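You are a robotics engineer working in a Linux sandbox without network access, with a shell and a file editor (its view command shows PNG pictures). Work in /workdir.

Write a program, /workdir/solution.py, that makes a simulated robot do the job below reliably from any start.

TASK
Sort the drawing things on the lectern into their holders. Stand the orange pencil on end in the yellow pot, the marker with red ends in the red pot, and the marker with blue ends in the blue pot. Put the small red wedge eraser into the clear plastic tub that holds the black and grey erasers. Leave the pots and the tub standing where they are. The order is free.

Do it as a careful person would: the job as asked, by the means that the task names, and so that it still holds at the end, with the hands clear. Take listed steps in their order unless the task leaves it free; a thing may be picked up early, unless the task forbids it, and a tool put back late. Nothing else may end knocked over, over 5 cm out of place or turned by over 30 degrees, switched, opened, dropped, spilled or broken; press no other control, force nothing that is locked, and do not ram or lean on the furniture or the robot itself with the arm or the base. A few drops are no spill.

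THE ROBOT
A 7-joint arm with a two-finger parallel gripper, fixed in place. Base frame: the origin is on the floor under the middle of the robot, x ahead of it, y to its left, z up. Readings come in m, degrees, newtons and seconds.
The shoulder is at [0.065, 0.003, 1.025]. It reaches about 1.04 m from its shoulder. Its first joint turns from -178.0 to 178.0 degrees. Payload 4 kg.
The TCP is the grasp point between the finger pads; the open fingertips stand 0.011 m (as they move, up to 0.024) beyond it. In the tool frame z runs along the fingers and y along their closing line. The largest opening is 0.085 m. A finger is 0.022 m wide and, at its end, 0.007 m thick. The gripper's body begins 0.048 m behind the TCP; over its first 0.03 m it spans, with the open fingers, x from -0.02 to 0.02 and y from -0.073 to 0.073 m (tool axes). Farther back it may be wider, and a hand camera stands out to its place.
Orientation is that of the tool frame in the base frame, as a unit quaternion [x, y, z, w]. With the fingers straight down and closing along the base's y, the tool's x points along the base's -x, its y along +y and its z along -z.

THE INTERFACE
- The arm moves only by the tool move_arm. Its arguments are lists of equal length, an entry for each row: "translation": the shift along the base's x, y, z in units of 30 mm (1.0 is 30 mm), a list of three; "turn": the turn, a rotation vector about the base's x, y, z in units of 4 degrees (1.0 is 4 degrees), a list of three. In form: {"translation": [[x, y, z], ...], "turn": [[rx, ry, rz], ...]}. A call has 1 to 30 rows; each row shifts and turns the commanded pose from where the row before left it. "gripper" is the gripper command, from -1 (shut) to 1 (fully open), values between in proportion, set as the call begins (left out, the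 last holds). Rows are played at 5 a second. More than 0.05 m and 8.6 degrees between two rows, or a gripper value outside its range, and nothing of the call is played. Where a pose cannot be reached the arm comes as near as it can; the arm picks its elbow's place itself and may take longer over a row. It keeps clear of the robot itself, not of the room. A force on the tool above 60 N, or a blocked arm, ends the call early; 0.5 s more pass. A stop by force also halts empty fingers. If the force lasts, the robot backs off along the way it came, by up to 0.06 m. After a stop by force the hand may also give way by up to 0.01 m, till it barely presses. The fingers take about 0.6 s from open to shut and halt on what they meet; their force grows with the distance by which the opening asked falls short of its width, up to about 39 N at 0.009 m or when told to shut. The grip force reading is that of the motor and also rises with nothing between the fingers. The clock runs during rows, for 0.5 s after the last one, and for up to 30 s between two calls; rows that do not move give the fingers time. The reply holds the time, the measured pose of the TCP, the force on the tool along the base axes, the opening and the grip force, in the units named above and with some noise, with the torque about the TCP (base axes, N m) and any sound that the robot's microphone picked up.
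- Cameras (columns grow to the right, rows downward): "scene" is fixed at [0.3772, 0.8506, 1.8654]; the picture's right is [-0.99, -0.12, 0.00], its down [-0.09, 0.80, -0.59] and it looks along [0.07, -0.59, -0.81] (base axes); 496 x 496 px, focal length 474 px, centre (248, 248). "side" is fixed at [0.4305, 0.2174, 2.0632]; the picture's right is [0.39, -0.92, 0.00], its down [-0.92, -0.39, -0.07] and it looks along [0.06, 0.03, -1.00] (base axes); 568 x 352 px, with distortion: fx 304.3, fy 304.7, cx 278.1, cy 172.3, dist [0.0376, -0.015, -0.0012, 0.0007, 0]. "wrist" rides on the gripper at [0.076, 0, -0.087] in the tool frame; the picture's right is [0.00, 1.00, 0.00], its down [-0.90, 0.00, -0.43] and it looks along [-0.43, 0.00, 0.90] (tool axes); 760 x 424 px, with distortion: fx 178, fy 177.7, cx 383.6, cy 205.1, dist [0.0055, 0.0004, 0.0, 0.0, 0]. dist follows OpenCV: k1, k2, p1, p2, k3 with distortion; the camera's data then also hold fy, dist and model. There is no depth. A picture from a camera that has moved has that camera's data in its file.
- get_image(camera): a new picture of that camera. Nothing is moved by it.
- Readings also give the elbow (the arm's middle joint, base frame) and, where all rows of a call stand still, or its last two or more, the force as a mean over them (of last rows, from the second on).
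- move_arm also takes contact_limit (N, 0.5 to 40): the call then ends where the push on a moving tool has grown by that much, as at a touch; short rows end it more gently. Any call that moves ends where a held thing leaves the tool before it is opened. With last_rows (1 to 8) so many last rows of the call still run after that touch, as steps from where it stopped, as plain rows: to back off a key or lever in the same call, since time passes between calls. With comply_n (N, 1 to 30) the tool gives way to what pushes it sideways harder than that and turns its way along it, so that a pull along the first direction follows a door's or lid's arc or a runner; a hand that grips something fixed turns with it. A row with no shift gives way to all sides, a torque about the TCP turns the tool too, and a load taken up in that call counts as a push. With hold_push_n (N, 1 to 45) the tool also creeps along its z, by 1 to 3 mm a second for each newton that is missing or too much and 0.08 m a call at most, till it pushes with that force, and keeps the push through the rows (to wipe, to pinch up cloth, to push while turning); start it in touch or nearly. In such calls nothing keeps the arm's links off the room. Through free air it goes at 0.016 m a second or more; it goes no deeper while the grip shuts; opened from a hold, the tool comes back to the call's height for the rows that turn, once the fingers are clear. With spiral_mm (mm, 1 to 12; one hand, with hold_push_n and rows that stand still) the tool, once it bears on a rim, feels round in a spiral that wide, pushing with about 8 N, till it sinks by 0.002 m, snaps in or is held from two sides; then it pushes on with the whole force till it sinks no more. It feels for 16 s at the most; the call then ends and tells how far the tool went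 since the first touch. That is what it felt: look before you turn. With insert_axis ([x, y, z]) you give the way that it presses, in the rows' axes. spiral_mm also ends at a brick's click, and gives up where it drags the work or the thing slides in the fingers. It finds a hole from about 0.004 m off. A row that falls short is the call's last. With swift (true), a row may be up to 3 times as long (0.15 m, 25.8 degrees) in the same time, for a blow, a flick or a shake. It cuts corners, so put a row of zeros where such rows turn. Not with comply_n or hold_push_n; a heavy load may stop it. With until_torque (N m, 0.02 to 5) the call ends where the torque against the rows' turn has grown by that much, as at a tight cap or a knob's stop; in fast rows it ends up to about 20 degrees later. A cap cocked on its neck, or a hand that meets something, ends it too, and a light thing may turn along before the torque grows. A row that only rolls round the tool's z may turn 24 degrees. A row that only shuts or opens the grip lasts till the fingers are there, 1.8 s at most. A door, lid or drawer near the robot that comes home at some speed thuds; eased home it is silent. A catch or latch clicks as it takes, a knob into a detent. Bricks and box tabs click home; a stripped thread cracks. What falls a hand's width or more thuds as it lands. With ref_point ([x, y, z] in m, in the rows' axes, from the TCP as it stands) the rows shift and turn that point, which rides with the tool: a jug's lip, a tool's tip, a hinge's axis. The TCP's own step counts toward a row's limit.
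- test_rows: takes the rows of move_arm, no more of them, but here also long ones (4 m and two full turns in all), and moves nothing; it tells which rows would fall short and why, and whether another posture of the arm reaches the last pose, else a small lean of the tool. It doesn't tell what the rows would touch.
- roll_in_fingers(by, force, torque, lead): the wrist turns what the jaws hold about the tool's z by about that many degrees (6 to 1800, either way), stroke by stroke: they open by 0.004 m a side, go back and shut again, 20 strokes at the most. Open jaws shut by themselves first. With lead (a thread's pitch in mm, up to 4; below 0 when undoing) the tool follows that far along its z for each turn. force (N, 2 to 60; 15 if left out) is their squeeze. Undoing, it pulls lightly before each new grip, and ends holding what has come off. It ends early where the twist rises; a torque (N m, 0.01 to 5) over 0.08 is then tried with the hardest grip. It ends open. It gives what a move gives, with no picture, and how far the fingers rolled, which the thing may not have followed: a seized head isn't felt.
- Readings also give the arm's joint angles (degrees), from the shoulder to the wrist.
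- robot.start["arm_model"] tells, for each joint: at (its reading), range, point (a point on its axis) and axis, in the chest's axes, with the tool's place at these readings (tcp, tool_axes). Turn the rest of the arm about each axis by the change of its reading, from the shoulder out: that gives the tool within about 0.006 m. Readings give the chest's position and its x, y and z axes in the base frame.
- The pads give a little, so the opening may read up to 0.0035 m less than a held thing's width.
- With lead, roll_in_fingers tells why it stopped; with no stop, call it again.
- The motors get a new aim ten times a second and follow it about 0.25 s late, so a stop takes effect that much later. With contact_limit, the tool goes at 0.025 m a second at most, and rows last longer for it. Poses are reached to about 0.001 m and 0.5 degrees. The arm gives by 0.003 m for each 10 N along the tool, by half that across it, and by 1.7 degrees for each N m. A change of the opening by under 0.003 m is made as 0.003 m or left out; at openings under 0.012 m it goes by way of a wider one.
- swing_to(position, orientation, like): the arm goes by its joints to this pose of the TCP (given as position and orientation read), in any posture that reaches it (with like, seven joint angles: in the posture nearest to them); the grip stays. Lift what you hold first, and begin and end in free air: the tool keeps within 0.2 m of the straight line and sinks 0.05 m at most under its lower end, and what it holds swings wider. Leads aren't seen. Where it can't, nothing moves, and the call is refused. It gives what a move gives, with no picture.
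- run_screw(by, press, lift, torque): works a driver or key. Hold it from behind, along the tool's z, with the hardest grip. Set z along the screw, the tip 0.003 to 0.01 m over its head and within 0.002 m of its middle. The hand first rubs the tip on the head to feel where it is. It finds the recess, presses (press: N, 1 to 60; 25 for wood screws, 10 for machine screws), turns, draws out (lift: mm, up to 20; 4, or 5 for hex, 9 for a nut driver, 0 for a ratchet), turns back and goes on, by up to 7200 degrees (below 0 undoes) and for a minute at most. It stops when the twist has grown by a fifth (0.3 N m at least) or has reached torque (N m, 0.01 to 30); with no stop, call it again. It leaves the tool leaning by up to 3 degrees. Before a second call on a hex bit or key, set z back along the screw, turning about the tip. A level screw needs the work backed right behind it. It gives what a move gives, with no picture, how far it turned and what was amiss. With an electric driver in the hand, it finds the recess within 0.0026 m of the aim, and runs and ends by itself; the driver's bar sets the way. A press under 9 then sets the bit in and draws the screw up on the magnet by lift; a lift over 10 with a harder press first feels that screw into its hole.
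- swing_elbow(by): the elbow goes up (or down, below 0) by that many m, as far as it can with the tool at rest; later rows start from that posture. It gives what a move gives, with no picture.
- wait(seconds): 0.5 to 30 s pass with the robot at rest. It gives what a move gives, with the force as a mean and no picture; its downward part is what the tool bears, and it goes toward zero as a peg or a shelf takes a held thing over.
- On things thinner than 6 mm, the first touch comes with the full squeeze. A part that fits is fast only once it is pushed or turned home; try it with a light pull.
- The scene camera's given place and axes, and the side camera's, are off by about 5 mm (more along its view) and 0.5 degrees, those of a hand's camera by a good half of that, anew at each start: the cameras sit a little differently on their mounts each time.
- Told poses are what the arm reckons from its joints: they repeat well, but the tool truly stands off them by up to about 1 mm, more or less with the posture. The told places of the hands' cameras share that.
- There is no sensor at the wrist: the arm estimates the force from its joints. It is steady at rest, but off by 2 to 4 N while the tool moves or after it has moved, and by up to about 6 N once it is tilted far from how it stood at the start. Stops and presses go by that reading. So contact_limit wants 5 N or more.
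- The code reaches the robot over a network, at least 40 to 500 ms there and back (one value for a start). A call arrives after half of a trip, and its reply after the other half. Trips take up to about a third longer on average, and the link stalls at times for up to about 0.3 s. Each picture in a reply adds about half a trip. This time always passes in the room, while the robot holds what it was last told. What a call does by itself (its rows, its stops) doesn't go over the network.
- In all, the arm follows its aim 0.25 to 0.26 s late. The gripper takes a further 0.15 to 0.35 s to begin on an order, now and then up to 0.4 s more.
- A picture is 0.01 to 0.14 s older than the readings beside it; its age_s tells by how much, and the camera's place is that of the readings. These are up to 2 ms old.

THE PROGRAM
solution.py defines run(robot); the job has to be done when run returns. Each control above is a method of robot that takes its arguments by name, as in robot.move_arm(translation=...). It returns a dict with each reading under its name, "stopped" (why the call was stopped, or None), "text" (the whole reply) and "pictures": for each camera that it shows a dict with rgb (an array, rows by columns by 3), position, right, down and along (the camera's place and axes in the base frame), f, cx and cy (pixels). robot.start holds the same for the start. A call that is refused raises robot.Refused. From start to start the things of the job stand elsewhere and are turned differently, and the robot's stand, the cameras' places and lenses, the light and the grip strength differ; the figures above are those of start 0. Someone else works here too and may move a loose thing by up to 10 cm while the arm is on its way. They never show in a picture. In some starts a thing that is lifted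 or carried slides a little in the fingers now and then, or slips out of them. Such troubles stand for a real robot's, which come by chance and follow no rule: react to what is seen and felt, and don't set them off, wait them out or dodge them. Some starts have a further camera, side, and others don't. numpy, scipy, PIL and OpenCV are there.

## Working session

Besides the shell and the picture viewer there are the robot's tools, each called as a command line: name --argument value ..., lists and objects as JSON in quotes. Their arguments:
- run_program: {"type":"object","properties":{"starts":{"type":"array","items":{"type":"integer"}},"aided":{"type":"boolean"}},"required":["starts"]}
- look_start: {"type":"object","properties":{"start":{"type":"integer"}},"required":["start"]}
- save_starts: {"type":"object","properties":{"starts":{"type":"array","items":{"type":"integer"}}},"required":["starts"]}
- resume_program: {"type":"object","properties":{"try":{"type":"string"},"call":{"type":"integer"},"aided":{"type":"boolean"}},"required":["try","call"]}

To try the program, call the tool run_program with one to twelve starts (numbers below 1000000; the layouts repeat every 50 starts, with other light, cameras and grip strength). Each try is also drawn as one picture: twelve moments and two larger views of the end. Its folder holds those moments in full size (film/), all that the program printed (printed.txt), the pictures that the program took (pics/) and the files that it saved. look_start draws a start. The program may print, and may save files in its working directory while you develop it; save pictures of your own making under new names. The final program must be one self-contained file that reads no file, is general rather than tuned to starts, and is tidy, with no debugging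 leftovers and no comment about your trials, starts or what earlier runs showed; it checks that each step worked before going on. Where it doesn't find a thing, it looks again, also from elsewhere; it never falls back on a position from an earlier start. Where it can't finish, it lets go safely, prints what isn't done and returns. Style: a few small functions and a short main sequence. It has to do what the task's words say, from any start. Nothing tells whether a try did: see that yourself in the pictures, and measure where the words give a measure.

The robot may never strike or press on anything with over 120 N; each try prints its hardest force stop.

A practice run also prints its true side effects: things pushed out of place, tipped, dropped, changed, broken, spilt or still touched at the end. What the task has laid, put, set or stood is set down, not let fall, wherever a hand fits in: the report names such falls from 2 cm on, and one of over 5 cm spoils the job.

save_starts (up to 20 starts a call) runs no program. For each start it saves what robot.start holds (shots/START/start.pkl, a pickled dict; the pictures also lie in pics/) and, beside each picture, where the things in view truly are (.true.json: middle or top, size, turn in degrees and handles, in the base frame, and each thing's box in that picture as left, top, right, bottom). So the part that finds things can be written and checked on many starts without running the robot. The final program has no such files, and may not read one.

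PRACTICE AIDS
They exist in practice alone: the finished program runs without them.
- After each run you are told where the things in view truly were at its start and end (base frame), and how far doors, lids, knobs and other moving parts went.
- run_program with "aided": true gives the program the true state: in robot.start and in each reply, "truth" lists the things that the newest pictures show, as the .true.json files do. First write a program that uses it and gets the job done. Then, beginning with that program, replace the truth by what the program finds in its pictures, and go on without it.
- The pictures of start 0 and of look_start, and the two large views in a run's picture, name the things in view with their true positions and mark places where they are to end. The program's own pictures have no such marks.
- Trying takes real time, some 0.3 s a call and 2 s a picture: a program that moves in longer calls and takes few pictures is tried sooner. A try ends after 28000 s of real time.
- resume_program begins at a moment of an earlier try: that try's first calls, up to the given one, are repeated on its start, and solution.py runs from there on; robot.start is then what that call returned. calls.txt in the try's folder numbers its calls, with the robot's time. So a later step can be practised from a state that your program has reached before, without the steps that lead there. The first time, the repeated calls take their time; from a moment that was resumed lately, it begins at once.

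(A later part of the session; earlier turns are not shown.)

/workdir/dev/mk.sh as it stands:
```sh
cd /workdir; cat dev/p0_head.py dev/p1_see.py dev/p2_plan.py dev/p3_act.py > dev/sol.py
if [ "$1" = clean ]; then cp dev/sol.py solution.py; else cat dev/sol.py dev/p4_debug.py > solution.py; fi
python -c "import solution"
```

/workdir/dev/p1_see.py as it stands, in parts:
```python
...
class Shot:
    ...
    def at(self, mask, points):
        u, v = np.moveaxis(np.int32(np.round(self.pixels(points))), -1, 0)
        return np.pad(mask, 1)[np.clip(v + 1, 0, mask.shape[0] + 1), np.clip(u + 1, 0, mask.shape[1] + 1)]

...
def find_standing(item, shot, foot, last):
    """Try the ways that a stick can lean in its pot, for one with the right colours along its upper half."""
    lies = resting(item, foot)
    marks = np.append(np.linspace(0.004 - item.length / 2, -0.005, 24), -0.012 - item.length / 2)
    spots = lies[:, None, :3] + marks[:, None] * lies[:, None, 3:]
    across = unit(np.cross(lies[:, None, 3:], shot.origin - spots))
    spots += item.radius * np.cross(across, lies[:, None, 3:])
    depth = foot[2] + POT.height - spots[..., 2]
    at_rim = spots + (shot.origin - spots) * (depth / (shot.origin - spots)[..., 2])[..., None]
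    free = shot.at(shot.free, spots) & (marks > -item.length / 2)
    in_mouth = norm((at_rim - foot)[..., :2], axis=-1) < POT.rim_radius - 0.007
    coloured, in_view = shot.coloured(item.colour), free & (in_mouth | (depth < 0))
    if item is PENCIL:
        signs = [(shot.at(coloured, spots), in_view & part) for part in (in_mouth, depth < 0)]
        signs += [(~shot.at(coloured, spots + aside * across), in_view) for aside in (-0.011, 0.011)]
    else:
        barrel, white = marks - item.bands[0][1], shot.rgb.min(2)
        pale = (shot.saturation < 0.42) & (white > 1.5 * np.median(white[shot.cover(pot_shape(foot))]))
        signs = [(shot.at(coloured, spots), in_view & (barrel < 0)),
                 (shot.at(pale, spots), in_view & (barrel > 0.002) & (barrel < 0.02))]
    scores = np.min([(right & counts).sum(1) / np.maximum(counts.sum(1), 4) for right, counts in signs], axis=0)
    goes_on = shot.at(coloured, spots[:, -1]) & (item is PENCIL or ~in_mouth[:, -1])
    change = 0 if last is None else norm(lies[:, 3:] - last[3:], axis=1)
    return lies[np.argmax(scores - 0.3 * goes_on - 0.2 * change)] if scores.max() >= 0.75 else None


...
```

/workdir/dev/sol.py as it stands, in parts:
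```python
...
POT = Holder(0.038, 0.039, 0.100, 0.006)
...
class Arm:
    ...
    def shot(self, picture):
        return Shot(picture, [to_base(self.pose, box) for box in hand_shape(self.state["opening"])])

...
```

```bash
cd /workdir; cat dev/p3_act.py dev/p4_debug.py
```

```text
# ---------------------------------------------------------------- the arm

class Setback(Exception):
    """A step didn't work."""


class Arm:
    def __init__(self, robot):
        self.robot, self.state, self.model = robot, robot.start, ArmModel(robot.start)

    @property
    def pose(self):
        return as_pose(self.state["position"], Rotation.from_quat(self.state["orientation"]).as_matrix())

    @property
    def joints(self):
        return np.radians(self.state["joint angles"])

    def shot(self, picture):
        return Shot(picture, [to_base(self.pose, box) for box in hand_shape(self.state["opening"])])

    def look(self):
        return self.shot(self.robot.get_image(camera="wrist")["pictures"]["wrist"])

    def rows(self, path):
        path = np.vstack([self.pose, path])
        tools = rotations(path)
        turns = Rotation.from_matrix(tools[1:] @ np.swapaxes(tools[:-1], 1, 2)).as_rotvec(degrees=True)
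        return {"translation": (np.diff(path[:, :3], axis=0) / 0.03).tolist(), "turn": (turns / 4).tolist()}

    def can_follow(self, way):
        path = between(way.poses, [3, 16, 3] + [2] * (len(way.poses) - 4))
        return not self.robot.test_rows(**self.rows(path)).get("would fall short")

    def move(self, poses, step=0.03, **options):
        """Go through the poses. Returns why the arm stopped early, or None."""
        poses = np.vstack([unwound([poses[0], self.pose])[1], poses])
        legs = np.diff(poses, axis=0)
        counts = np.maximum(norm(legs[:, :3], axis=1) / step, (norm(legs[:, 3:5], axis=1) + abs(legs[:, 5])) / 0.12)
        path = between(poses, np.int32(counts) + 1)
        for first in range(0, len(path), 30):
            self.state = self.robot.move_arm(**self.rows(path[first:first + 30]), **options)
            if self.state["stopped"]:
                return self.state["stopped"]
        return "a pose was out of reach" if norm(self.pose[:3] - path[-1, :3]) > 0.01 else None

    def go(self, poses, step=0.03, **options):
        why = self.move(poses, step, **options)
        if why:
            raise Setback(why)

    def feel_down(self, pose, beyond):
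        """Go slowly to the pose and on downwards, till something bears. Returns how far above the pose that was."""
        near = shifted(pose, 0.012 * unit(self.pose[:3] - pose[:3]))
        if not self.move([near], 0.005, contact_limit=8):
            self.move([pose, shifted(pose, -beyond * UP)], 0.002, contact_limit=6)
        return self.pose[2] - pose[2]

    def swing(self, pose, joints):
        orientation = Rotation.from_matrix(rotations(pose)).as_quat()
        self.state = self.robot.swing_to(position=pose[:3].tolist(), orientation=orientation.tolist(), like=np.degrees(joints).tolist())

    def fingers(self, opening):
        self.state = self.robot.move_arm(translation=[[0, 0, 0]], turn=[[0, 0, 0]], gripper=opening / 0.042 - 1)

    def holds(self, item):
        width = 0.02 if item is ERASER else 2 * item.radius
        return 0.4 * width < self.state["opening"] < width + 0.005


# ---------------------------------------------------------------- keeping track

def worth_taking(shot, new, old):
    """Whether a sighting is to replace what is known.

    A far and flat view only tells of a clear shift, and a jump counts only if the old place is in view too.
    """
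    if new is None:
        return False
    sight = shot.origin - new[:3]
    blur = sight @ sight / max(sight[2], 1e-3)
    shift = 0.1 if old is None else norm(new[:3] - old[:3])
    return (blur < 0.8 or (blur < 2 and shift > 0.03)) and (shift < 0.13 or shot.at(shot.free, old[:3]))


def same_way_round(item, lie, old):
    """Of the lies that look the same, the one nearest to the old one."""
    turns = (0, 120, 240) if item is ERASER else (0, 180) if abs(lie[5]) < 0.15 else (0,)
    return lie if old is None else max((np.r_[lie[:3], turned(lie[3:], UP, t)] for t in turns), key=lambda x: x[3:] @ old[3:])


def find_holders(shot, world):
    feet = {colour: find_pot(shot, colour, world.table) for colour in POTS}
    feet["tub"] = find_tub(shot, world.table, world.feet.get("tub"))
    feet = {name: foot for name, foot in feet.items() if worth_taking(shot, foot, world.feet.get(name))}
    world.feet.update(feet)
    shot.bare = shot.free & ~shot.cover([pot_shape(world.feet[c])[0] for c in POTS if c in world.feet], 2)
    return set(feet)


def find_put_away(shot, world, item):
    foot = world.feet[item.holder]
    if item is ERASER:
        return find_eraser(shot, shot.bare & shot.cover([circle(foot, TUB.foot_radius + 0.005)]), world.table + TUB.floor)
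    return find_standing(item, shot, foot, world.lies.get(item))


def find_loose(shot, world, item):
    if item is ERASER:
        caps = [body(RED_MARKER, world.lies[RED_MARKER])] if RED_MARKER in world.lies else []
        return find_eraser(shot, shot.bare & ~shot.cover(caps, 3), world.table)
    if item is PENCIL:
        return find_pencil(shot, world.table, world.feet["tub"]) if "tub" in world.feet else None
    return find_marker(item, shot, shot.bare, world.table)


def update(shot, world, items):
    """Bring the holders and these things up to date from a picture. Returns what was seen well."""
    seen = find_holders(shot, world)
    for item in sorted(items, key=lambda item: item is ERASER):
        last = world.lies.get(item)
        lie = find_put_away(shot, world, item) if item in world.lifted and item.holder in seen else None
        if lie is not None:
            world.done.add(item)
        elif item not in world.done:
            lie = find_loose(shot, world, item)
        if worth_taking(shot, lie, last):
            world.lies[item] = same_way_round(item, lie, last)
            seen.add(item)
    return seen


def observe(arm, world, items=ITEMS):
    return update(arm.look(), world, items)


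def set_out(arm, found):
    """Follow the first of these ways that the arm can manage, up to its first stop. Returns its choice."""
    way = next(filter(arm.can_follow, islice(found, 8)), None)
    if way is None:
        raise Setback("there is no clear way")
    arm.go(way.poses[1:4])
    return way.choice


def go_to_lookout(arm, world, spot, item=None, held=None):
    pose, posture = lookout(arm.model, world, spot)
    choice = Choice(0, [pose], arm.state["opening"], held, None)
    try:
        set_out(arm, ways(arm.model, world, arm.pose, arm.joints, [choice], item, carrying=item is not None))
    except Setback:
        arm.move([arm.model.drawn_in(shifted(arm.pose, max(pose[2] - arm.pose[2], 0) * UP))], contact_limit=10)
    if abs(arm.joints - posture).max() > 0.5 or norm(arm.pose[:3] - pose[:3]) > 0.02:
        arm.swing(pose, posture)


def spots_round(world):
    turns = ((0.25, 1), (-0.25, 1), (0, 0.7), (0.6, 1.3), (0.1, 1.4), (-0.5, 1.2), (-0.6, 0.8), (0.6, 0.8))
    return [turned(world.middle * far, UP, np.degrees(turn)) for turn, far in turns]


def search(arm, world, wanted, item=None, held=None):
    """Look where things last were, then all round, till the wanted ones have been seen. Returns those that haven't."""
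    known = {key: place[:3] for key, place in {**world.feet, **world.lies}.items() if key in wanted}
    spots = [(None, np.mean(list(known.values()), axis=0))] if len(known) > 1 else []
    for key, spot in spots + list(known.items()) + [(None, spot) for spot in spots_round(world)]:
        if wanted and (key is None or key in wanted):
            with suppress(arm.robot.Refused):
                go_to_lookout(arm, world, spot, item, held)
            wanted = wanted - observe(arm, world, [] if item else ITEMS)
    return wanted


def survey(arm):
    """Find the top from the pots: roughly in the first pictures, then exactly from two lookouts."""
    shots = [arm.shot(p) if name == "wrist" else Shot(p) for name, p in arm.robot.start["pictures"].items()]
    feet = [foot for shot in shots for foot in gauge_pots(shot).values()]
    world, shots = World(np.median(feet, axis=0) if feet else arm.pose[:3] - 0.28 * UP), []
    arm.fingers(0.03)
    for spot in spots_round(world):
        with suppress(arm.robot.Refused):
            arm.swing(*lookout(arm.model, world, spot))
        shots.append(arm.look())
        middle = find_table(shots)
        if middle is not None:
            world = World(middle)
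            seen = set().union(*(update(shot, world, ITEMS) for shot in shots))
            search(arm, world, {*HOLDERS, *ITEMS} - seen)
            return world
    return None


# ---------------------------------------------------------------- the job

def still_good(arm, world, item, planned, choice, balls):
    """Whether a choice that was corrected after a look is near the planned one, clear and in reach."""
    rest = between(unwound([arm.pose, *choice.stops[1:]]), [3, 4])
    return (norm((choice.stops[2] - planned.stops[2])[:3]) < 0.03 and norm((choice.stops[2] - planned.stops[2])[3:5]) < 0.3
            and world.clearance(rest, balls, item).min() > 0 and arm.model.spare_reach(rest[-1]) > 0.002)


def hover_over(arm, world, item):
    """Bring the open hand just above a thing, looking again on the way. Returns the choice of grip."""
    for _ in range(4):
        choice = set_out(arm, pick_ways(arm.model, world, arm.pose, arm.joints, item))
        arm.fingers(choice.opening)
        for hovering in (False, True):
            if item not in observe(arm, world) or item in world.done:
                world.tried[item, choice.style] += 1
                raise Setback("it isn't seen from close by")
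            planned, choice = choice, grip(arm.model, world, item, choice.style)
            if not still_good(arm, world, item, planned, choice, hand_balls(choice.opening)):
                break
            arm.go([choice.stops[1]])
            if hovering:
                return choice
    raise Setback("it keeps moving")


def take(arm, world, item):
    """Grip a thing and lift it. A grip on the top begins with a touch, which also tells the top's height."""
    choice = hover_over(arm, world, item)
    _, hover, pose = choice.stops
    on_top = to_base(pose, fingertips(choice.opening))[:, 2].min() < world.table + 0.003
    short = arm.feel_down(pose, 0.012 if on_top else 0)
    if short < (0.009 if on_top else 0.004):
        arm.move([shifted(arm.pose, 0.002 * on_top * UP)])
        arm.fingers(0)
    if arm.holds(item):
        world.table += short + 0.0015 if on_top and short > -0.011 else 0
        arm.move([hover], 0.01)
    if not arm.holds(item):
        world.tried[item, choice.style] += 1
        arm.fingers(choice.opening)
        arm.move([hover], 0.01)
        raise Setback("the grip didn't hold")
    del world.lies[item]
    world.lifted.add(item)
    return choice


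def carry(arm, world, item, held):
    """Bring the held thing above its holder, after a look at both. Returns the choice of setting it down."""
    for _ in range(4):
        planned = set_out(arm, set_ways(arm.model, world, arm.pose, arm.joints, item, held))
        if not arm.holds(item):
            raise Setback("it slipped out")
        shot = arm.look()
        seen = update(shot, world, [])
        held = held if item is ERASER else find_held(item, shot, arm.pose, held)
        if item.holder not in seen and search(arm, world, {item.holder}, item, held):
            raise Setback("its holder isn't seen")
        choice = setting(arm.model, world, item, held, planned.style)
        if still_good(arm, world, item, planned, choice, loaded(choice, item)):
            arm.go([choice.stops[1]])
            return choice
    raise Setback("its holder keeps moving")


def let_go(arm, world, item, choice):
    arm.fingers(choice.opening)
    world.lies[item] = np.r_[to_base(arm.pose, choice.held[None, :3])[0], rotations(arm.pose) @ choice.held[3:]]


def set_down(arm, world, item, choice):
    """Lower the held thing till its holder's floor bears it, let go, draw back and look at it."""
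    look, above, down = choice.stops
    inside = arm.feel_down(down, 0.035) < (0.016 if item is ERASER else 0.03)
    arm.move([shifted(arm.pose, 0.001 * UP)])
    if inside and item is ERASER:
        inside = "tub" not in observe(arm, world, []) or norm((arm.pose[:3] - world.feet["tub"])[:2]) < 0.04
    elif inside:
        inside = stands_there(arm.look(), item.holder, world.feet[item.holder], [to_base(arm.pose, body(item, choice.held))])
    if not inside:
        world.tried[item, choice.style] += 1
        arm.go([above], 0.015)
        raise Setback("it didn't get to its holder's floor")
    let_go(arm, world, item, choice)
    world.done.add(item)
    arm.go([above, look], 0.015)
    if item not in observe(arm, world, [item]):
        world.done -= search(arm, world, {item})


def put_back(arm, world, item, choice):
    """Lay a thing that is still held down where it was taken."""
    _, hover, pose = choice.stops
    set_out(arm, ways(arm.model, world, arm.pose, arm.joints, [choice._replace(stops=[hover])], item, carrying=True))
    arm.feel_down(pose, 0.005)
    let_go(arm, world, item, choice)
    arm.go([hover], 0.01)


def put_away(arm, world, item):
    if search(arm, world, {item, item.holder}):
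        raise Setback("it or its holder isn't found")
    if item in world.done:
        return
    choice = take(arm, world, item)
    for _ in range(3):
        try:
            return set_down(arm, world, item, carry(arm, world, item, choice.held))
        except (Setback, arm.robot.Refused) as why:
            print(f"{item.name}: {why}")
            if not arm.holds(item):
                return
    put_back(arm, world, item, choice)


def run(robot):
    arm = Arm(robot)
    world = survey(arm)
    if world is None:
        print("Nothing is done: the pots weren't found.")
        return
    for _ in range(2):
        for item, _ in product(ITEMS, range(3)):
            try:
                if item not in world.done:
                    put_away(arm, world, item)
            except (Setback, robot.Refused) as why:
                print(f"{item.name}: {why}")
        unseen = search(arm, world, set(ITEMS))
        world.done -= unseen
        if world.done == set(ITEMS):
            print("All four things are in their holders.")
            return
    print("Not done:", ", ".join(item.name for item in ITEMS if item not in world.done))


# ---- debugging
import pickle as _pk, time as _tm
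np.set_printoptions(precision=4, suppress=True, linewidth=200)
_LOG=[]; _T={}
import builtins as _b
def print(*a):
    _b.print(*a,file=open('log.txt','a'))
    if not str(a[0]).startswith((' ','==')): _b.print(*a)
def _truth(r):
    if r.get('truth'): _T['t']=r['truth']
def _err(name,x,dz=0):
    c=[np.array(t['centre'])-x[:3]-[0,0,dz] for t in _T.get('t',[]) if t['name']==name]
    return np.round(min(c,key=norm)*1000).astype(int) if c else np.round(x[:3],3)
_NAME={'pencil':'drawing pencil','eraser':'wedge eraser','red marker':'sketch marker','blue marker':'sketch marker'}
def _look(self):
    r=self.robot.get_image(camera='wrist'); _truth(r); p=r['pictures']['wrist']
    _LOG.append(dict(picture={k:v for k,v in p.items() if k!='rgb'},pose=self.pose,opening=self.state['opening'],truth=r.get('truth')))
    _pk.dump(_LOG,open('log.pkl','wb'))
    return self.shot(p)
Arm.look=_look
_observe=update
def update(shots,world,items):
    seen=_observe(shots,world,items)
    _LOG[-1].update(feet=dict(world.feet),lies={k.name:v for k,v in world.lies.items()},table=world.table,items=[i.name for i in items]); _pk.dump(_LOG,open('log.pkl','wb'))
    print(f'  pic{len(_LOG)-1} z{world.table:.4f}',*[f'{n[:3]}{_err("plastic tub" if n=="tub" else "brush pot",world.feet[n],.034 if n=="tub" else .05)}' for n in HOLDERS if n in seen],
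          *[f'{i.name[:3].upper()}{"*" if i in world.done else ""}{_err(_NAME[i.name],world.lies[i])}' for i in ITEMS if i in seen])
    return seen
_find_held=find_held
def find_held(item,shot,pose,held):
    h=_find_held(item,shot,pose,held); _LOG[-1].update(held=held,item=item.name)
    print('  held',held,'->',h if h is not held else 'SAME','err',_err(_NAME[item.name],to_base(pose,h[None,:3])[0]))
    return h
def _wrap(name):
    f=getattr(Arm,name)
    def g(self,*a,**k):
        r=f(self,*a,**k); s=self.state
        if name=='move' and not r and 'contact_limit' not in k: return r
        if name=='can_follow':
            print('  way',r,f'{a[0].cost:.2f}',a[0].choice.style) if a[0].choice.style or not r else None
        else: print(' ',name,r[:40] if isinstance(r,str) else r and round(r,4),f't{s["t"]:.0f}',s['position'],s['ft_force'],s['opening'],s['joint angles'])
        return r
    setattr(Arm,name,g)
for _n in('move','feel_down','swing','fingers','can_follow'): _wrap(_n)
_put_away=put_away
def put_away(arm,world,item):
    print('==',item.name); return _put_away(arm,world,item)
_stands=stands_there
def stands_there(shot,colour,foot,hidden):
    e=shot.cover(pot_shape(foot))&shot.free&~shot.cover(hidden,4); print(f'  pic{len(_LOG)-1} stands',e.sum(),shot.coloured(colour)[e].mean()); return _stands(shot,colour,foot,hidden)
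```

```bash
cd /workdir/dev; cat tstand2.py; cat tstand.py; cat lg.py; ls ../runs
```

```text
from lg import *
from replay import NAME
import collections
C=collections.Counter();E=collections.defaultdict(list)
for r in sys.argv[1:]:
    for i,l in enumerate(load(r)):
        if 'feet' not in l or not l['truth']: continue
        s=shot(l)
        for it in (PENCIL,RED_MARKER,BLUE_MARKER):
            f=find_pot(s,it.holder,l['table'])
            if not worth_taking(s,f,l['feet'].get(it.holder)) or not l['items']: continue
            t=[t for t in l['truth'] if t['name']==NAME[it.name] and norm((t['centre']-f)[:2])<.035 and t['centre'][2]<1.05 and t.get('tilt',0)>45]
            lie=find_standing(it,s,f,None);C[it.name,bool(t),lie is not None]+=1
            if bool(t)!=(lie is not None): E[it.name,bool(t)].append(f'{r}:{i}')
for k in sorted(C): print(k,C[k])
for k in E: print(k,*E[k])
from lg import *
from replay import err,NAME
ims=[]
for a in sys.argv[1:]:
    r,i,k=a.split(':');item=ITEMS[int(k)];l=load(r)[int(i)];s=shot(l);foot=find_pot(s,item.holder,l['table'])
    lie=find_standing(item,s,foot,None);K=2
    im=cv2.resize(cv2.imread(l['file']),None,fx=K,fy=K,interpolation=cv2.INTER_CUBIC)
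    if lie is not None:
        p,q=np.int32((s.pixels(ends(item,lie))+.5)*K);cv2.line(im,p,q,(0,255,0),1);cv2.circle(im,p,4,(0,255,0),1)
    c=np.int32(s.pixels(foot+.1*UP)*K)+300;im=np.pad(im,((300,300),(300,300),(0,0)));im=im[max(c[1]-130,0):,max(c[0]-150,0):][:260,:300];im=np.pad(im,((0,260-len(im)),(0,300-im.shape[1]),(0,0))).copy()
    cv2.putText(im,a,(8,24),0,.6,(0,255,0),1);ims.append(im)
while len(ims)%5: ims.append(ims[0]*0)
cv2.imwrite('t.png',np.vstack([np.hstack(ims[i:i+5]) for i in range(0,len(ims),5)]))
import pickle,glob,json,sys,numpy as np,cv2
sys.path.insert(0,'/workdir/dev')
from sol import *
np.set_printoptions(precision=4, suppress=True, linewidth=200)
def rundir(r):
    r=str(r).split('_'); return glob.glob(f'/workdir/runs/{int(r[0]):03d}_start{r[1] if r[1:] else "*"}')[0]
def load(r):
    d=rundir(r);L=pickle.load(open(d+'/log.pkl','rb'));F=[f for f in sorted(glob.glob(d+'/pics/*_wrist.png'),key=lambda f:int(f.split('/')[-1].split('_')[0]))][1:]
    for l,f in zip(L,F): l['file']=f
    return L
def shot(l):
    p=dict(l['picture'],rgb=cv2.imread(l['file'])[...,::-1])
    return Shot(p,[to_base(l['pose'],b) for b in hand_shape(l['opening'])])
if __name__=='__main__':
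    L=load(sys.argv[1]);ims=[]
    for i in sys.argv[2:]:
        im=cv2.imread(L[int(i)]['file']);cv2.putText(im,i,(8,24),0,.8,(0,255,0),2);ims.append(im)
    if len(ims)%2: ims.append(ims[0]*0)
    cv2.imwrite('/workdir/dev/t.png',np.vstack([np.hstack(ims[i:i+2]) for i in range(0,len(ims),2)]))
003_start0
004_start0
005_start0
006_start0
007_start0
007_start1
007_start2
007_start3
007_start4
007_start5
008_start10
008_start11
008_start12
008_start13
008_start6
008_start7
008_start8
008_start9
```

```bash
cd /workdir/dev; python - <<'E'
s=open('p1_see.py').read()
s=s.replace("""    in_mouth = norm((at_rim - foot)[..., :2], axis=-1) < POT.rim_radius - 0.007
""","""    past_rim = norm((at_rim - foot)[..., :2], axis=-1) - POT.rim_radius
    in_mouth = past_rim < -0.007
""")
s=s.replace("""(shot.at(pale, spots), in_view & (barrel > 0.002) & (barrel < 0.02))]""","""(shot.at(pale, spots), in_view & (abs(past_rim) > 0.005) & (barrel > 0.002) & (barrel < 0.025))]""")
open('p1_see.py','w').write(s)
E
sh mk.sh; time python tstand2.py 7_0 7_1 7_2 7_3 7_4 7_5 8_6 8_7 8_8 8_9 8_10 8_11 8_12 8_13
```

```text
('blue marker', False, False) 105
('blue marker', True, False) 12
('blue marker', True, True) 57
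('pencil', False, False) 57
('pencil', True, False) 12
('pencil', True, True) 118
('red marker', False, False) 145
('red marker', False, True) 1
('red marker', True, False) 10
('red marker', True, True) 124
('blue marker', True) 7_1:27 7_2:38 7_2:39 8_6:28 8_8:29 8_10:51 8_10:52 8_10:73 8_11:30 8_11:49 8_12:30 8_13:28
('pencil', True) 7_2:17 7_2:39 7_3:11 8_7:15 8_8:13 8_8:19 8_9:16 8_10:39 8_10:48 8_10:59 8_12:11 8_13:15
('red marker', True) 7_2:37 7_3:25 7_4:20 7_4:21 8_7:24 8_10:28 8_11:42 8_11:44 8_11:45 8_13:24
('red marker', False) 7_4:14
real	0m53.583s
user	0m53.444s
sys	0m0.538s
```

run_program --starts '[14,15,16,17,18,19,24,25]' --aided true

```text
start 14: the program ran to its end; ended at 242 s after 135 calls; force stops 0; side effects: none; picture: runs/009_start14/film.png
truly, at the start (base frame, m): drawing pencil middle [0.66, 0.031, 0.987], turned 90.0 degrees; brush pot middle [0.458, 0.144, 0.995], turned -158.0 degrees; sketch marker middle [0.387, 0.347, 0.952], turned 55.0 degrees; brush pot middle [0.5, 0.29, 0.995], turned -90.0 degrees; sketch marker middle [0.362, 0.68, 0.952], turned 140.0 degrees; brush pot middle [0.551, 0.522, 0.995], turned -86.0 degrees; wedge eraser middle [0.431, 0.247, 0.95], turned -33.0 degrees; plastic tub middle [0.66, 0.045, 0.979], turned -90.0 degrees; wedge eraser middle [0.62, 0.032, 0.954], turned -72.0 degrees; wedge eraser middle [0.66, 0.003, 0.954], turned 0.0 degrees; wedge eraser middle [0.636, 0.079, 0.954], turned -144.0 degrees; wedge eraser middle [0.7, 0.032, 0.954], turned 72.0 degrees; wedge eraser middle [0.684, 0.079, 0.954], turned 144.0 degrees
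truly, at the end (base frame, m): drawing pencil middle [0.47, 0.132, 1.022], turned 120.0 degrees; brush pot middle [0.458, 0.144, 0.995], turned -158.0 degrees; sketch marker middle [0.517, 0.279, 1.02], turned 151.0 degrees; brush pot middle [0.5, 0.29, 0.995], turned -90.0 degrees; sketch marker middle [0.558, 0.541, 1.02], turned -106.0 degrees; brush pot middle [0.551, 0.522, 0.995], turned -86.0 degrees; wedge eraser middle [0.662, 0.048, 0.954], turned -61.0 degrees; plastic tub middle [0.66, 0.045, 0.979], turned -90.0 degrees; keyboard next key middle [0.688, 0.372, 0.964], slid to -0.0 (shut 0.0, open 0.002); keyboard plot key middle [0.713, 0.373, 0.964], slid to -0.0 (shut 0.0, open 0.002); keyboard back key middle [0.688, 0.427, 0.964], slid to -0.0 (shut 0.0, open 0.002); keyboard print key middle [0.713, 0.428, 0.964], slid to -0.0 (shut 0.0, open 0.002); wedge eraser middle [0.636, 0.078, 0.954], turned -144.0 degrees; power adapter middle [0.75, 0.19, 0.961], turned -80.0 degrees; wedge eraser middle [0.685, 0.079, 0.954], turned 144.0 degrees; wedge eraser middle [0.621, 0.032, 0.954], turned -72.0 degrees
truly, parts that move: keyboard next key slides from 0 (shut) to 2 (open) mm: -0 at the start, -0 to -0 on the way, -0 at the end; keyboard back key slides from 0 (shut) to 2 (open) mm: -0 at the start, -0 to -0 on the way, -0 at the end; keyboard plot key slides from 0 (shut) to 2 (open) mm: -0 at the start, -0 to -0 on the way, -0 at the end; keyboard print key slides from 0 (shut) to 2 (open) mm: -0 at the start, -0 to -0 on the way, -0 at the end; control panel camera button slides from 0 (shut) to 2 (open) mm: -0 at the start, -0 to -0 on the way, -0 at the end; control panel document button slides from 0 (shut) to 2 (open) mm: -0 at the start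, -0 to -0 on the way, -0 at the end; monitor screen turns from -15 (shut) to 5 (open) degrees: 0.1 at the start, 0.1 to 0.1 on the way, 0.1 at the end
All four things are in their holders.

start 15: the program ran to its end; ended at 195 s after 124 calls; force stops 0; side effects: none; picture: runs/009_start15/film.png
truly, at the start (base frame, m): drawing pencil middle [0.71, 0.031, 0.987], turned 90.0 degrees; brush pot middle [0.435, 0.07, 0.995], turned -171.0 degrees; sketch marker middle [0.424, 0.278, 0.952], turned 29.0 degrees; brush pot middle [0.562, 0.362, 0.995], turned -64.0 degrees; sketch marker middle [0.487, 0.497, 0.952], turned -91.0 degrees; brush pot middle [0.587, 0.51, 0.995], turned -2.0 degrees; wedge eraser middle [0.604, 0.227, 0.95], turned -23.0 degrees; plastic tub middle [0.71, 0.045, 0.979], turned -90.0 degrees; wedge eraser middle [0.67, 0.032, 0.954], turned -72.0 degrees; wedge eraser middle [0.686, 0.078, 0.954], turned -144.0 degrees; wedge eraser middle [0.71, 0.003, 0.954], turned 0.0 degrees
truly, at the end (base frame, m): drawing pencil middle [0.441, 0.055, 1.022], turned 113.0 degrees; brush pot middle [0.435, 0.07, 0.995], turned -171.0 degrees; sketch marker middle [0.579, 0.351, 1.02], turned 144.0 degrees; brush pot middle [0.562, 0.362, 0.995], turned -64.0 degrees; sketch marker middle [0.586, 0.511, 1.021], turned 166.0 degrees; brush pot middle [0.587, 0.51, 0.995], turned -2.0 degrees; wedge eraser middle [0.71, 0.05, 0.954], turned -47.0 degrees; plastic tub middle [0.71, 0.045, 0.979], turned -90.0 degrees; wedge eraser middle [0.67, 0.032, 0.954], turned -72.0 degrees; wedge eraser middle [0.686, 0.078, 0.954], turned -144.0 degrees; wedge eraser middle [0.71, 0.003, 0.954], turned 0.0 degrees;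 wedge eraser middle [0.734, 0.079, 0.954], turned 144.0 degrees; wedge eraser middle [0.75, 0.032, 0.954], turned 72.0 degrees
truly, parts that move: keyboard next key slides from 0 (shut) to 2 (open) mm: -0 at the start, -0 to -0 on the way, -0 at the end; keyboard plot key slides from 0 (shut) to 2 (open) mm: -0 at the start, -0 to -0 on the way, -0 at the end; keyboard back key slides from 0 (shut) to 2 (open) mm: -0 at the start, -0 to -0 on the way, -0 at the end; keyboard print key slides from 0 (shut) to 2 (open) mm: -0 at the start, -0 to -0 on the way, -0 at the end; monitor screen turns from -15 (shut) to 5 (open) degrees: 0.1 at the start, 0.1 to 0.1 on the way, 0.1 at the end
All four things are in their holders.

start 16: the program ran to its end; ended at 213 s after 123 calls; force stops 0; side effects: none; picture: runs/009_start16/film.png
truly, at the start (base frame, m): drawing pencil middle [0.66, 0.031, 0.987], turned 90.0 degrees; brush pot middle [0.383, 0.079, 0.995], turned 121.0 degrees; sketch marker middle [0.357, 0.347, 0.952], turned 99.0 degrees; brush pot middle [0.474, 0.278, 0.995], turned -156.0 degrees; sketch marker middle [0.351, 0.669, 0.952], turned -102.0 degrees; brush pot middle [0.478, 0.69, 0.995], turned 14.0 degrees; wedge eraser middle [0.56, 0.271, 0.95], turned 47.0 degrees; plastic tub middle [0.66, 0.045, 0.979], turned -90.0 degrees
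truly, at the end (base frame, m): drawing pencil middle [0.399, 0.073, 1.022], turned 149.0 degrees; brush pot middle [0.383, 0.079, 0.995], turned 121.0 degrees; sketch marker middle [0.469, 0.298, 1.02], turned 104.0 degrees; brush pot middle [0.474, 0.278, 0.995], turned -156.0 degrees; sketch marker middle [0.484, 0.71, 1.021], turned 81.0 degrees; brush pot middle [0.478, 0.69, 0.995], turned 15.0 degrees; wedge eraser middle [0.662, 0.052, 0.954], turned 12.0 degrees; plastic tub middle [0.66, 0.045, 0.979], turned -90.0 degrees; keyboard back key middle [0.688, 0.427, 0.964], slid to -0.0 (shut 0.0, open 0.002); keyboard next key middle [0.688, 0.372, 0.964], slid to -0.0 (shut 0.0, open 0.002); keyboard print key middle [0.713, 0.428, 0.964], slid to -0.0 (shut 0.0, open 0.002)
truly, parts that move: keyboard next key slides from 0 (shut) to 2 (open) mm: -0 at the start, -0 to -0 on the way, -0 at the end; keyboard plot key slides from 0 (shut) to 2 (open) mm: -0 at the start, -0 to -0 on the way, -0 at the end; keyboard back key slides from 0 (shut) to 2 (open) mm: -0 at the start, -0 to -0 on the way, -0 at the end; keyboard print key slides from 0 (shut) to 2 (open) mm: -0 at the start, -0 to -0 on the way, -0 at the end; control panel camera button slides from 0 (shut) to 2 (open) mm: -0 at the start, -0 to -0 on the way, -0 at the end; control panel document button slides from 0 (shut) to 2 (open) mm: -0 at the start, -0 to -0 on the way, -0 at the end; control panel computer button slides from 0 (shut) to 2 (open) mm: -0 at the start, -0 to -0 on the way, -0 at the end
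All four things are in their holders.

start 17: the program ran to its end; ended at 210 s after 124 calls; force stops 0; side effects: none; picture: runs/009_start17/film.png
truly, at the start (base frame, m): drawing pencil middle [0.66, 0.031, 0.987], turned 90.0 degrees; brush pot middle [0.417, 0.073, 0.995], turned 131.0 degrees; sketch marker middle [0.349, 0.228, 0.952], turned 65.0 degrees; brush pot middle [0.484, 0.271, 0.995], turned -162.0 degrees; sketch marker middle [0.555, 0.563, 0.952], turned 166.0 degrees; brush pot middle [0.519, 0.466, 0.995], turned -92.0 degrees; wedge eraser middle [0.499, 0.182, 0.95], turned 108.0 degrees; plastic tub middle [0.66, 0.045, 0.979], turned -90.0 degrees
truly, at the end (base frame, m): drawing pencil middle [0.427, 0.06, 1.021], turned 130.0 degrees; brush pot middle [0.417, 0.073, 0.995], turned 131.0 degrees; sketch marker middle [0.502, 0.262, 1.02], turned 152.0 degrees; brush pot middle [0.484, 0.271, 0.995], turned -162.0 degrees; sketch marker middle [0.525, 0.471, 1.021], turned 75.0 degrees; brush pot middle [0.519, 0.466, 0.995], turned -92.0 degrees; wedge eraser middle [0.662, 0.049, 0.954], turned 75.0 degrees; plastic tub middle [0.66, 0.045, 0.979], turned -90.0 degrees; wedge eraser middle [0.636, 0.078, 0.954], turned -144.0 degrees; wedge eraser middle [0.621, 0.032, 0.954], turned -72.0 degrees; wedge eraser middle [0.685, 0.078, 0.954], turned 144.0 degrees; wedge eraser middle [0.66, 0.003, 0.954], turned 0.0 degrees; wedge eraser middle [0.7, 0.032, 0.954], turned 72.0 degrees; power adapter middle [0.75, 0.19, 0.961], turned -80.0 degrees; keyboard next key middle [0.688, 0.372, 0.964], slid to -0.0 (shut 0.0, open 0.002); keyboard plot key middle [0.713, 0.373, 0.964], slid to -0.0 (shut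 0.0, open 0.002)
truly, parts that move: keyboard next key slides from 0 (shut) to 2 (open) mm: -0 at the start, -0 to -0 on the way, -0 at the end; keyboard back key slides from 0 (shut) to 2 (open) mm: -0 at the start, -0 to -0 on the way, -0 at the end; keyboard plot key slides from 0 (shut) to 2 (open) mm: -0 at the start, -0 to -0 on the way, -0 at the end; keyboard print key slides from 0 (shut) to 2 (open) mm: -0 at the start, -0 to -0 on the way, -0 at the end; control panel camera button slides from 0 (shut) to 2 (open) mm: -0 at the start, -0 to -0 on the way, -0 at the end; control panel document button slides from 0 (shut) to 2 (open) mm: -0 at the start, -0 to -0 on the way, -0 at the end; monitor screen turns from -15 (shut) to 5 (open) degrees: 0.1 at the start, 0.1 to 0.1 on the way, 0.1 at the end
All four things are in their holders.

start 18: the program ran to its end; ended at 247 s after 144 calls; force stops 0; side effects: none; picture: runs/009_start18/film.png
truly, at the start (base frame, m): drawing pencil middle [0.66, 0.081, 0.987], turned 90.0 degrees; brush pot middle [0.432, 0.115, 0.995], turned 76.0 degrees; sketch marker middle [0.333, 0.439, 0.952], turned 71.0 degrees; brush pot middle [0.46, 0.293, 0.995], turned -22.0 degrees; sketch marker middle [0.459, 0.613, 0.952], turned 5.0 degrees; brush pot middle [0.544, 0.731, 0.995], turned -112.0 degrees; wedge eraser middle [0.336, 0.297, 0.95], turned 21.0 degrees; plastic tub middle [0.66, 0.095, 0.979], turned -90.0 degrees; wedge eraser middle [0.636, 0.129, 0.954], turned -144.0 degrees
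truly, at the end (base frame, m): drawing pencil middle [0.418, 0.124, 1.022], turned -44.0 degrees; brush pot middle [0.432, 0.115, 0.995], turned 76.0 degrees; sketch marker middle [0.479, 0.284, 1.02], turned 143.0 degrees; brush pot middle [0.46, 0.293, 0.995], turned -22.0 degrees; sketch marker middle [0.558, 0.747, 1.021], turned -136.0 degrees; brush pot middle [0.544, 0.731, 0.995], turned -112.0 degrees; wedge eraser middle [0.668, 0.092, 0.954], turned -59.0 degrees; plastic tub middle [0.661, 0.095, 0.979], turned -90.0 degrees; keyboard back key middle [0.688, 0.477, 0.964], slid to -0.0 (shut 0.0, open 0.002); keyboard next key middle [0.689, 0.422, 0.964], slid to -0.0 (shut 0.0, open 0.002); keyboard print key middle [0.713, 0.478, 0.964], slid to -0.0 (shut 0.0, open 0.002); keyboard plot key middle [0.713, 0.423, 0.964], slid to -0.0 (shut 0.0, open 0.002)
truly, parts that move: keyboard next key slides from 0 (shut) to 2 (open) mm: -0 at the start, -0 to -0 on the way, -0 at the end; keyboard plot key slides from 0 (shut) to 2 (open) mm: -0 at the start, -0 to -0 on the way, -0 at the end; keyboard back key slides from 0 (shut) to 2 (open) mm: -0 at the start, -0 to -0 on the way, -0 at the end; keyboard print key slides from 0 (shut) to 2 (open) mm: -0 at the start, -0 to -0 on the way, -0 at the end; keyboard tray slides from 0 (shut) to 300 (open) mm: 0 at the start, 0 to 0 on the way, 0 at the end; monitor screen turns from -15 (shut) to 5 (open) degrees: 0.1 at the start, 0.1 to 0.1 on the way, 0.1 at the end; control panel computer button slides from 0 (shut) to 2 (open) mm: -0 at the start, -0 to -0 on the way, -0 at the end; control panel blank button slides from 0 (shut) to 2 (open) mm: -0 at the start, -0 to -0 on the way, -0 at the end
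All four things are in their holders.

start 19: the program ran to its end; ended at 511 s after 281 calls; force stops 0; side effects: none; picture: runs/009_start19/film.png
truly, at the start (base frame, m): drawing pencil middle [0.66, 0.031, 0.987], turned 90.0 degrees; brush pot middle [0.472, 0.157, 0.995], turned 16.0 degrees; sketch marker middle [0.343, 0.273, 0.952], turned 113.0 degrees; brush pot middle [0.495, 0.3, 0.995], turned -127.0 degrees; sketch marker middle [0.419, 0.517, 0.952], turned 114.0 degrees; brush pot middle [0.528, 0.506, 0.995], turned -155.0 degrees; wedge eraser middle [0.551, 0.015, 0.95], turned -85.0 degrees; plastic tub middle [0.66, 0.045, 0.979], turned -90.0 degrees; wedge eraser middle [0.62, 0.032, 0.954], turned -72.0 degrees; wedge eraser middle [0.66, 0.003, 0.954], turned 0.0 degrees; wedge eraser middle [0.636, 0.079, 0.954], turned -144.0 degrees
truly, at the end (base frame, m): drawing pencil middle [0.486, 0.149, 1.022], turned 137.0 degrees; brush pot middle [0.472, 0.157, 0.995], turned 16.0 degrees; sketch marker middle [0.507, 0.303, 1.021], turned 150.0 degrees; brush pot middle [0.495, 0.3, 0.995], turned -127.0 degrees; sketch marker middle [0.514, 0.523, 1.021], turned 123.0 degrees; brush pot middle [0.528, 0.506, 0.995], turned -155.0 degrees; wedge eraser middle [0.666, 0.053, 0.954], turned -75.0 degrees; plastic tub middle [0.665, 0.047, 0.979], turned -94.0 degrees; wedge eraser middle [0.64, 0.082, 0.954], turned -146.0 degrees; wedge eraser middle [0.624, 0.036, 0.954], turned -75.0 degrees; wedge eraser middle [0.69, 0.079, 0.955], turned 141.0 degrees; keyboard next key middle [0.688, 0.372, 0.964], slid to -0.0 (shut 0.0, open 0.002); power adapter middle [0.75, 0.19, 0.961], turned -80.0 degrees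; wedge eraser middle [0.662, 0.005, 0.954], turned -4.0 degrees; keyboard plot key middle [0.713, 0.373, 0.964], slid to -0.0 (shut 0.0, open 0.002); keyboard back key middle [0.688, 0.427, 0.964], slid to -0.0 (shut 0.0, open 0.002)
truly, parts that move: keyboard next key slides from 0 (shut) to 2 (open) mm: -0 at the start, -0 to -0 on the way, -0 at the end; keyboard back key slides from 0 (shut) to 2 (open) mm: -0 at the start, -0 to -0 on the way, -0 at the end; keyboard plot key slides from 0 (shut) to 2 (open) mm: -0 at the start, -0 to -0 on the way, -0 at the end; keyboard print key slides from 0 (shut) to 2 (open) mm: -0 at the start, -0 to -0 on the way, -0 at the end; monitor screen turns from -15 (shut) to 5 (open) degrees: 0.1 at the start, 0.1 to 0.1 on the way, 0.1 at the end
pencil: it didn't get to its holder's floor
pencil: it didn't get to its holder's floor
pencil: it didn't get to its holder's floor
pencil: it didn't get to its holder's floor
pencil: it didn't get to its holder's floor
pencil: it didn't get to its holder's floor
pencil: it didn't get to its holder's floor
pencil: it didn't get to its holder's floor
All four things are in their holders.

start 24: the program ran to its end; ended at 210 s after 119 calls; force stops 0; side effects: none; picture: runs/009_start24/film.png
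truly, at the start (base frame, m): drawing pencil middle [0.71, 0.081, 0.987], turned 90.0 degrees; brush pot middle [0.454, 0.169, 0.995], turned 175.0 degrees; sketch marker middle [0.462, 0.311, 0.952], turned -111.0 degrees; brush pot middle [0.575, 0.358, 0.995], turned 29.0 degrees; sketch marker middle [0.588, 0.699, 0.952], turned 178.0 degrees; brush pot middle [0.563, 0.568, 0.995], turned 177.0 degrees; wedge eraser middle [0.547, 0.195, 0.95], turned 87.0 degrees; plastic tub middle [0.71, 0.095, 0.979], turned -90.0 degrees; wedge eraser middle [0.686, 0.128, 0.954], turned -144.0 degrees; wedge eraser middle [0.67, 0.082, 0.954], turned -72.0 degrees
truly, at the end (base frame, m): drawing pencil middle [0.463, 0.156, 1.022], turned 118.0 degrees; brush pot middle [0.454, 0.169, 0.995], turned 175.0 degrees; sketch marker middle [0.593, 0.348, 1.02], turned -38.0 degrees; brush pot middle [0.575, 0.358, 0.995], turned 29.0 degrees; sketch marker middle [0.569, 0.588, 1.02], turned 74.0 degrees; brush pot middle [0.563, 0.568, 0.995], turned 178.0 degrees; wedge eraser middle [0.709, 0.101, 0.954], turned -15.0 degrees; plastic tub middle [0.71, 0.095, 0.979], turned -90.0 degrees; keyboard next key middle [0.739, 0.422, 0.964], slid to -0.0 (shut 0.0, open 0.002); keyboard back key middle [0.738, 0.477, 0.964], slid to -0.0 (shut 0.0, open 0.002); keyboard plot key middle [0.763, 0.423, 0.964], slid to -0.0 (shut 0.0, open 0.002); keyboard print key middle [0.763, 0.478, 0.964], slid to -0.0 (shut 0.0, open 0.002)
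truly, parts that move: keyboard next key slides from 0 (shut) to 2 (open) mm: -0 at the start, -0 to -0 on the way, -0 at the end; keyboard plot key slides from 0 (shut) to 2 (open) mm: -0 at the start, -0 to -0 on the way, -0 at the end; keyboard back key slides from 0 (shut) to 2 (open) mm: -0 at the start, -0 to -0 on the way, -0 at the end; keyboard print key slides from 0 (shut) to 2 (open) mm: -0 at the start, -0 to -0 on the way, -0 at the end; control panel camera button slides from 0 (shut) to 2 (open) mm: -0 at the start, -0 to -0 on the way, -0 at the end; control panel document button slides from 0 (shut) to 2 (open) mm: -0 at the start, -0 to -0 on the way, -0 at the end; control panel computer button slides from 0 (shut) to 2 (open) mm: -0 at the start, -0 to -0 on the way, -0 at the end; monitor screen turns from -15 (shut) to 5 (open) degrees: 0.1 at the start, 0.1 to 0.1 on the way, 0.1 at the end
All four things are in their holders.

start 25: the program ran to its end; ended at 209 s after 129 calls; force stops 0; side effects: none; picture: runs/009_start25/film.png
truly, at the start (base frame, m): drawing pencil middle [0.56, -0.515, 0.987], turned 45.0 degrees; brush pot middle [0.39, -0.356, 0.995], turned -6.0 degrees; sketch marker middle [0.492, -0.168, 0.952], turned 62.0 degrees; brush pot middle [0.558, -0.265, 0.995], turned -49.0 degrees; sketch marker middle [0.892, 0.036, 0.952], turned -2.0 degrees; brush pot middle [0.821, -0.09, 0.995], turned 45.0 degrees; wedge eraser middle [0.663, -0.178, 0.95], turned -63.0 degrees; plastic tub middle [0.569, -0.505, 0.979], turned -135.0 degrees; wedge eraser middle [0.532, -0.487, 0.954], turned -117.0 degrees
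truly, at the end (base frame, m): drawing pencil middle [0.384, -0.37, 1.022], turned 65.0 degrees; brush pot middle [0.39, -0.356, 0.995], turned -6.0 degrees; sketch marker middle [0.579, -0.272, 1.021], turned -9.0 degrees; brush pot middle [0.558, -0.265, 0.995], turned -49.0 degrees; sketch marker middle [0.842, -0.087, 1.02], turned -160.0 degrees; brush pot middle [0.821, -0.09, 0.995], turned 45.0 degrees; wedge eraser middle [0.579, -0.506, 0.954], turned -91.0 degrees; plastic tub middle [0.57, -0.506, 0.979], turned -135.0 degrees; wedge eraser middle [0.576, -0.465, 0.954], turned 171.0 degrees; wedge eraser middle [0.533, -0.487, 0.954], turned -117.0 degrees; wedge eraser middle [0.611, -0.499, 0.954], turned 99.0 degrees; wedge eraser middle [0.54, -0.535, 0.954], turned -45.0 degrees; wedge eraser middle [0.589, -0.543, 0.954], turned 27.0 degrees; power adapter middle [0.735, -0.467, 0.961], turned -125.0 degrees; keyboard next key middle [0.821, -0.294, 0.964], slid to -0.0 (shut 0.0, open 0.002); keyboard plot key middle [0.839, -0.311, 0.964], slid to -0.0 (shut 0.0, open 0.002)
truly, parts that move: keyboard next key slides from 0 (shut) to 2 (open) mm: -0 at the start, -0 to -0 on the way, -0 at the end; keyboard plot key slides from 0 (shut) to 2 (open) mm: -0 at the start, -0 to -0 on the way, -0 at the end; keyboard back key slides from 0 (shut) to 2 (open) mm: -0 at the start, -0 to -0 on the way, -0 at the end; keyboard print key slides from 0 (shut) to 2 (open) mm: -0 at the start, -0 to -0 on the way, -0 at the end; keyboard tray slides from 0 (shut) to 300 (open) mm: 0 at the start, 0 to 0 on the way, 0 at the end; control panel camera button slides from 0 (shut) to 2 (open) mm: -0 at the start, -0 to -0 on the way, -0 at the end; control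 panel document button slides from 0 (shut) to 2 (open) mm: -0 at the start, -0 to -0 on the way, -0 at the end; monitor screen turns from -15 (shut) to 5 (open) degrees: 0.1 at the start, 0.1 to 0.1 on the way, 0.1 at the end
All four things are in their holders.
```

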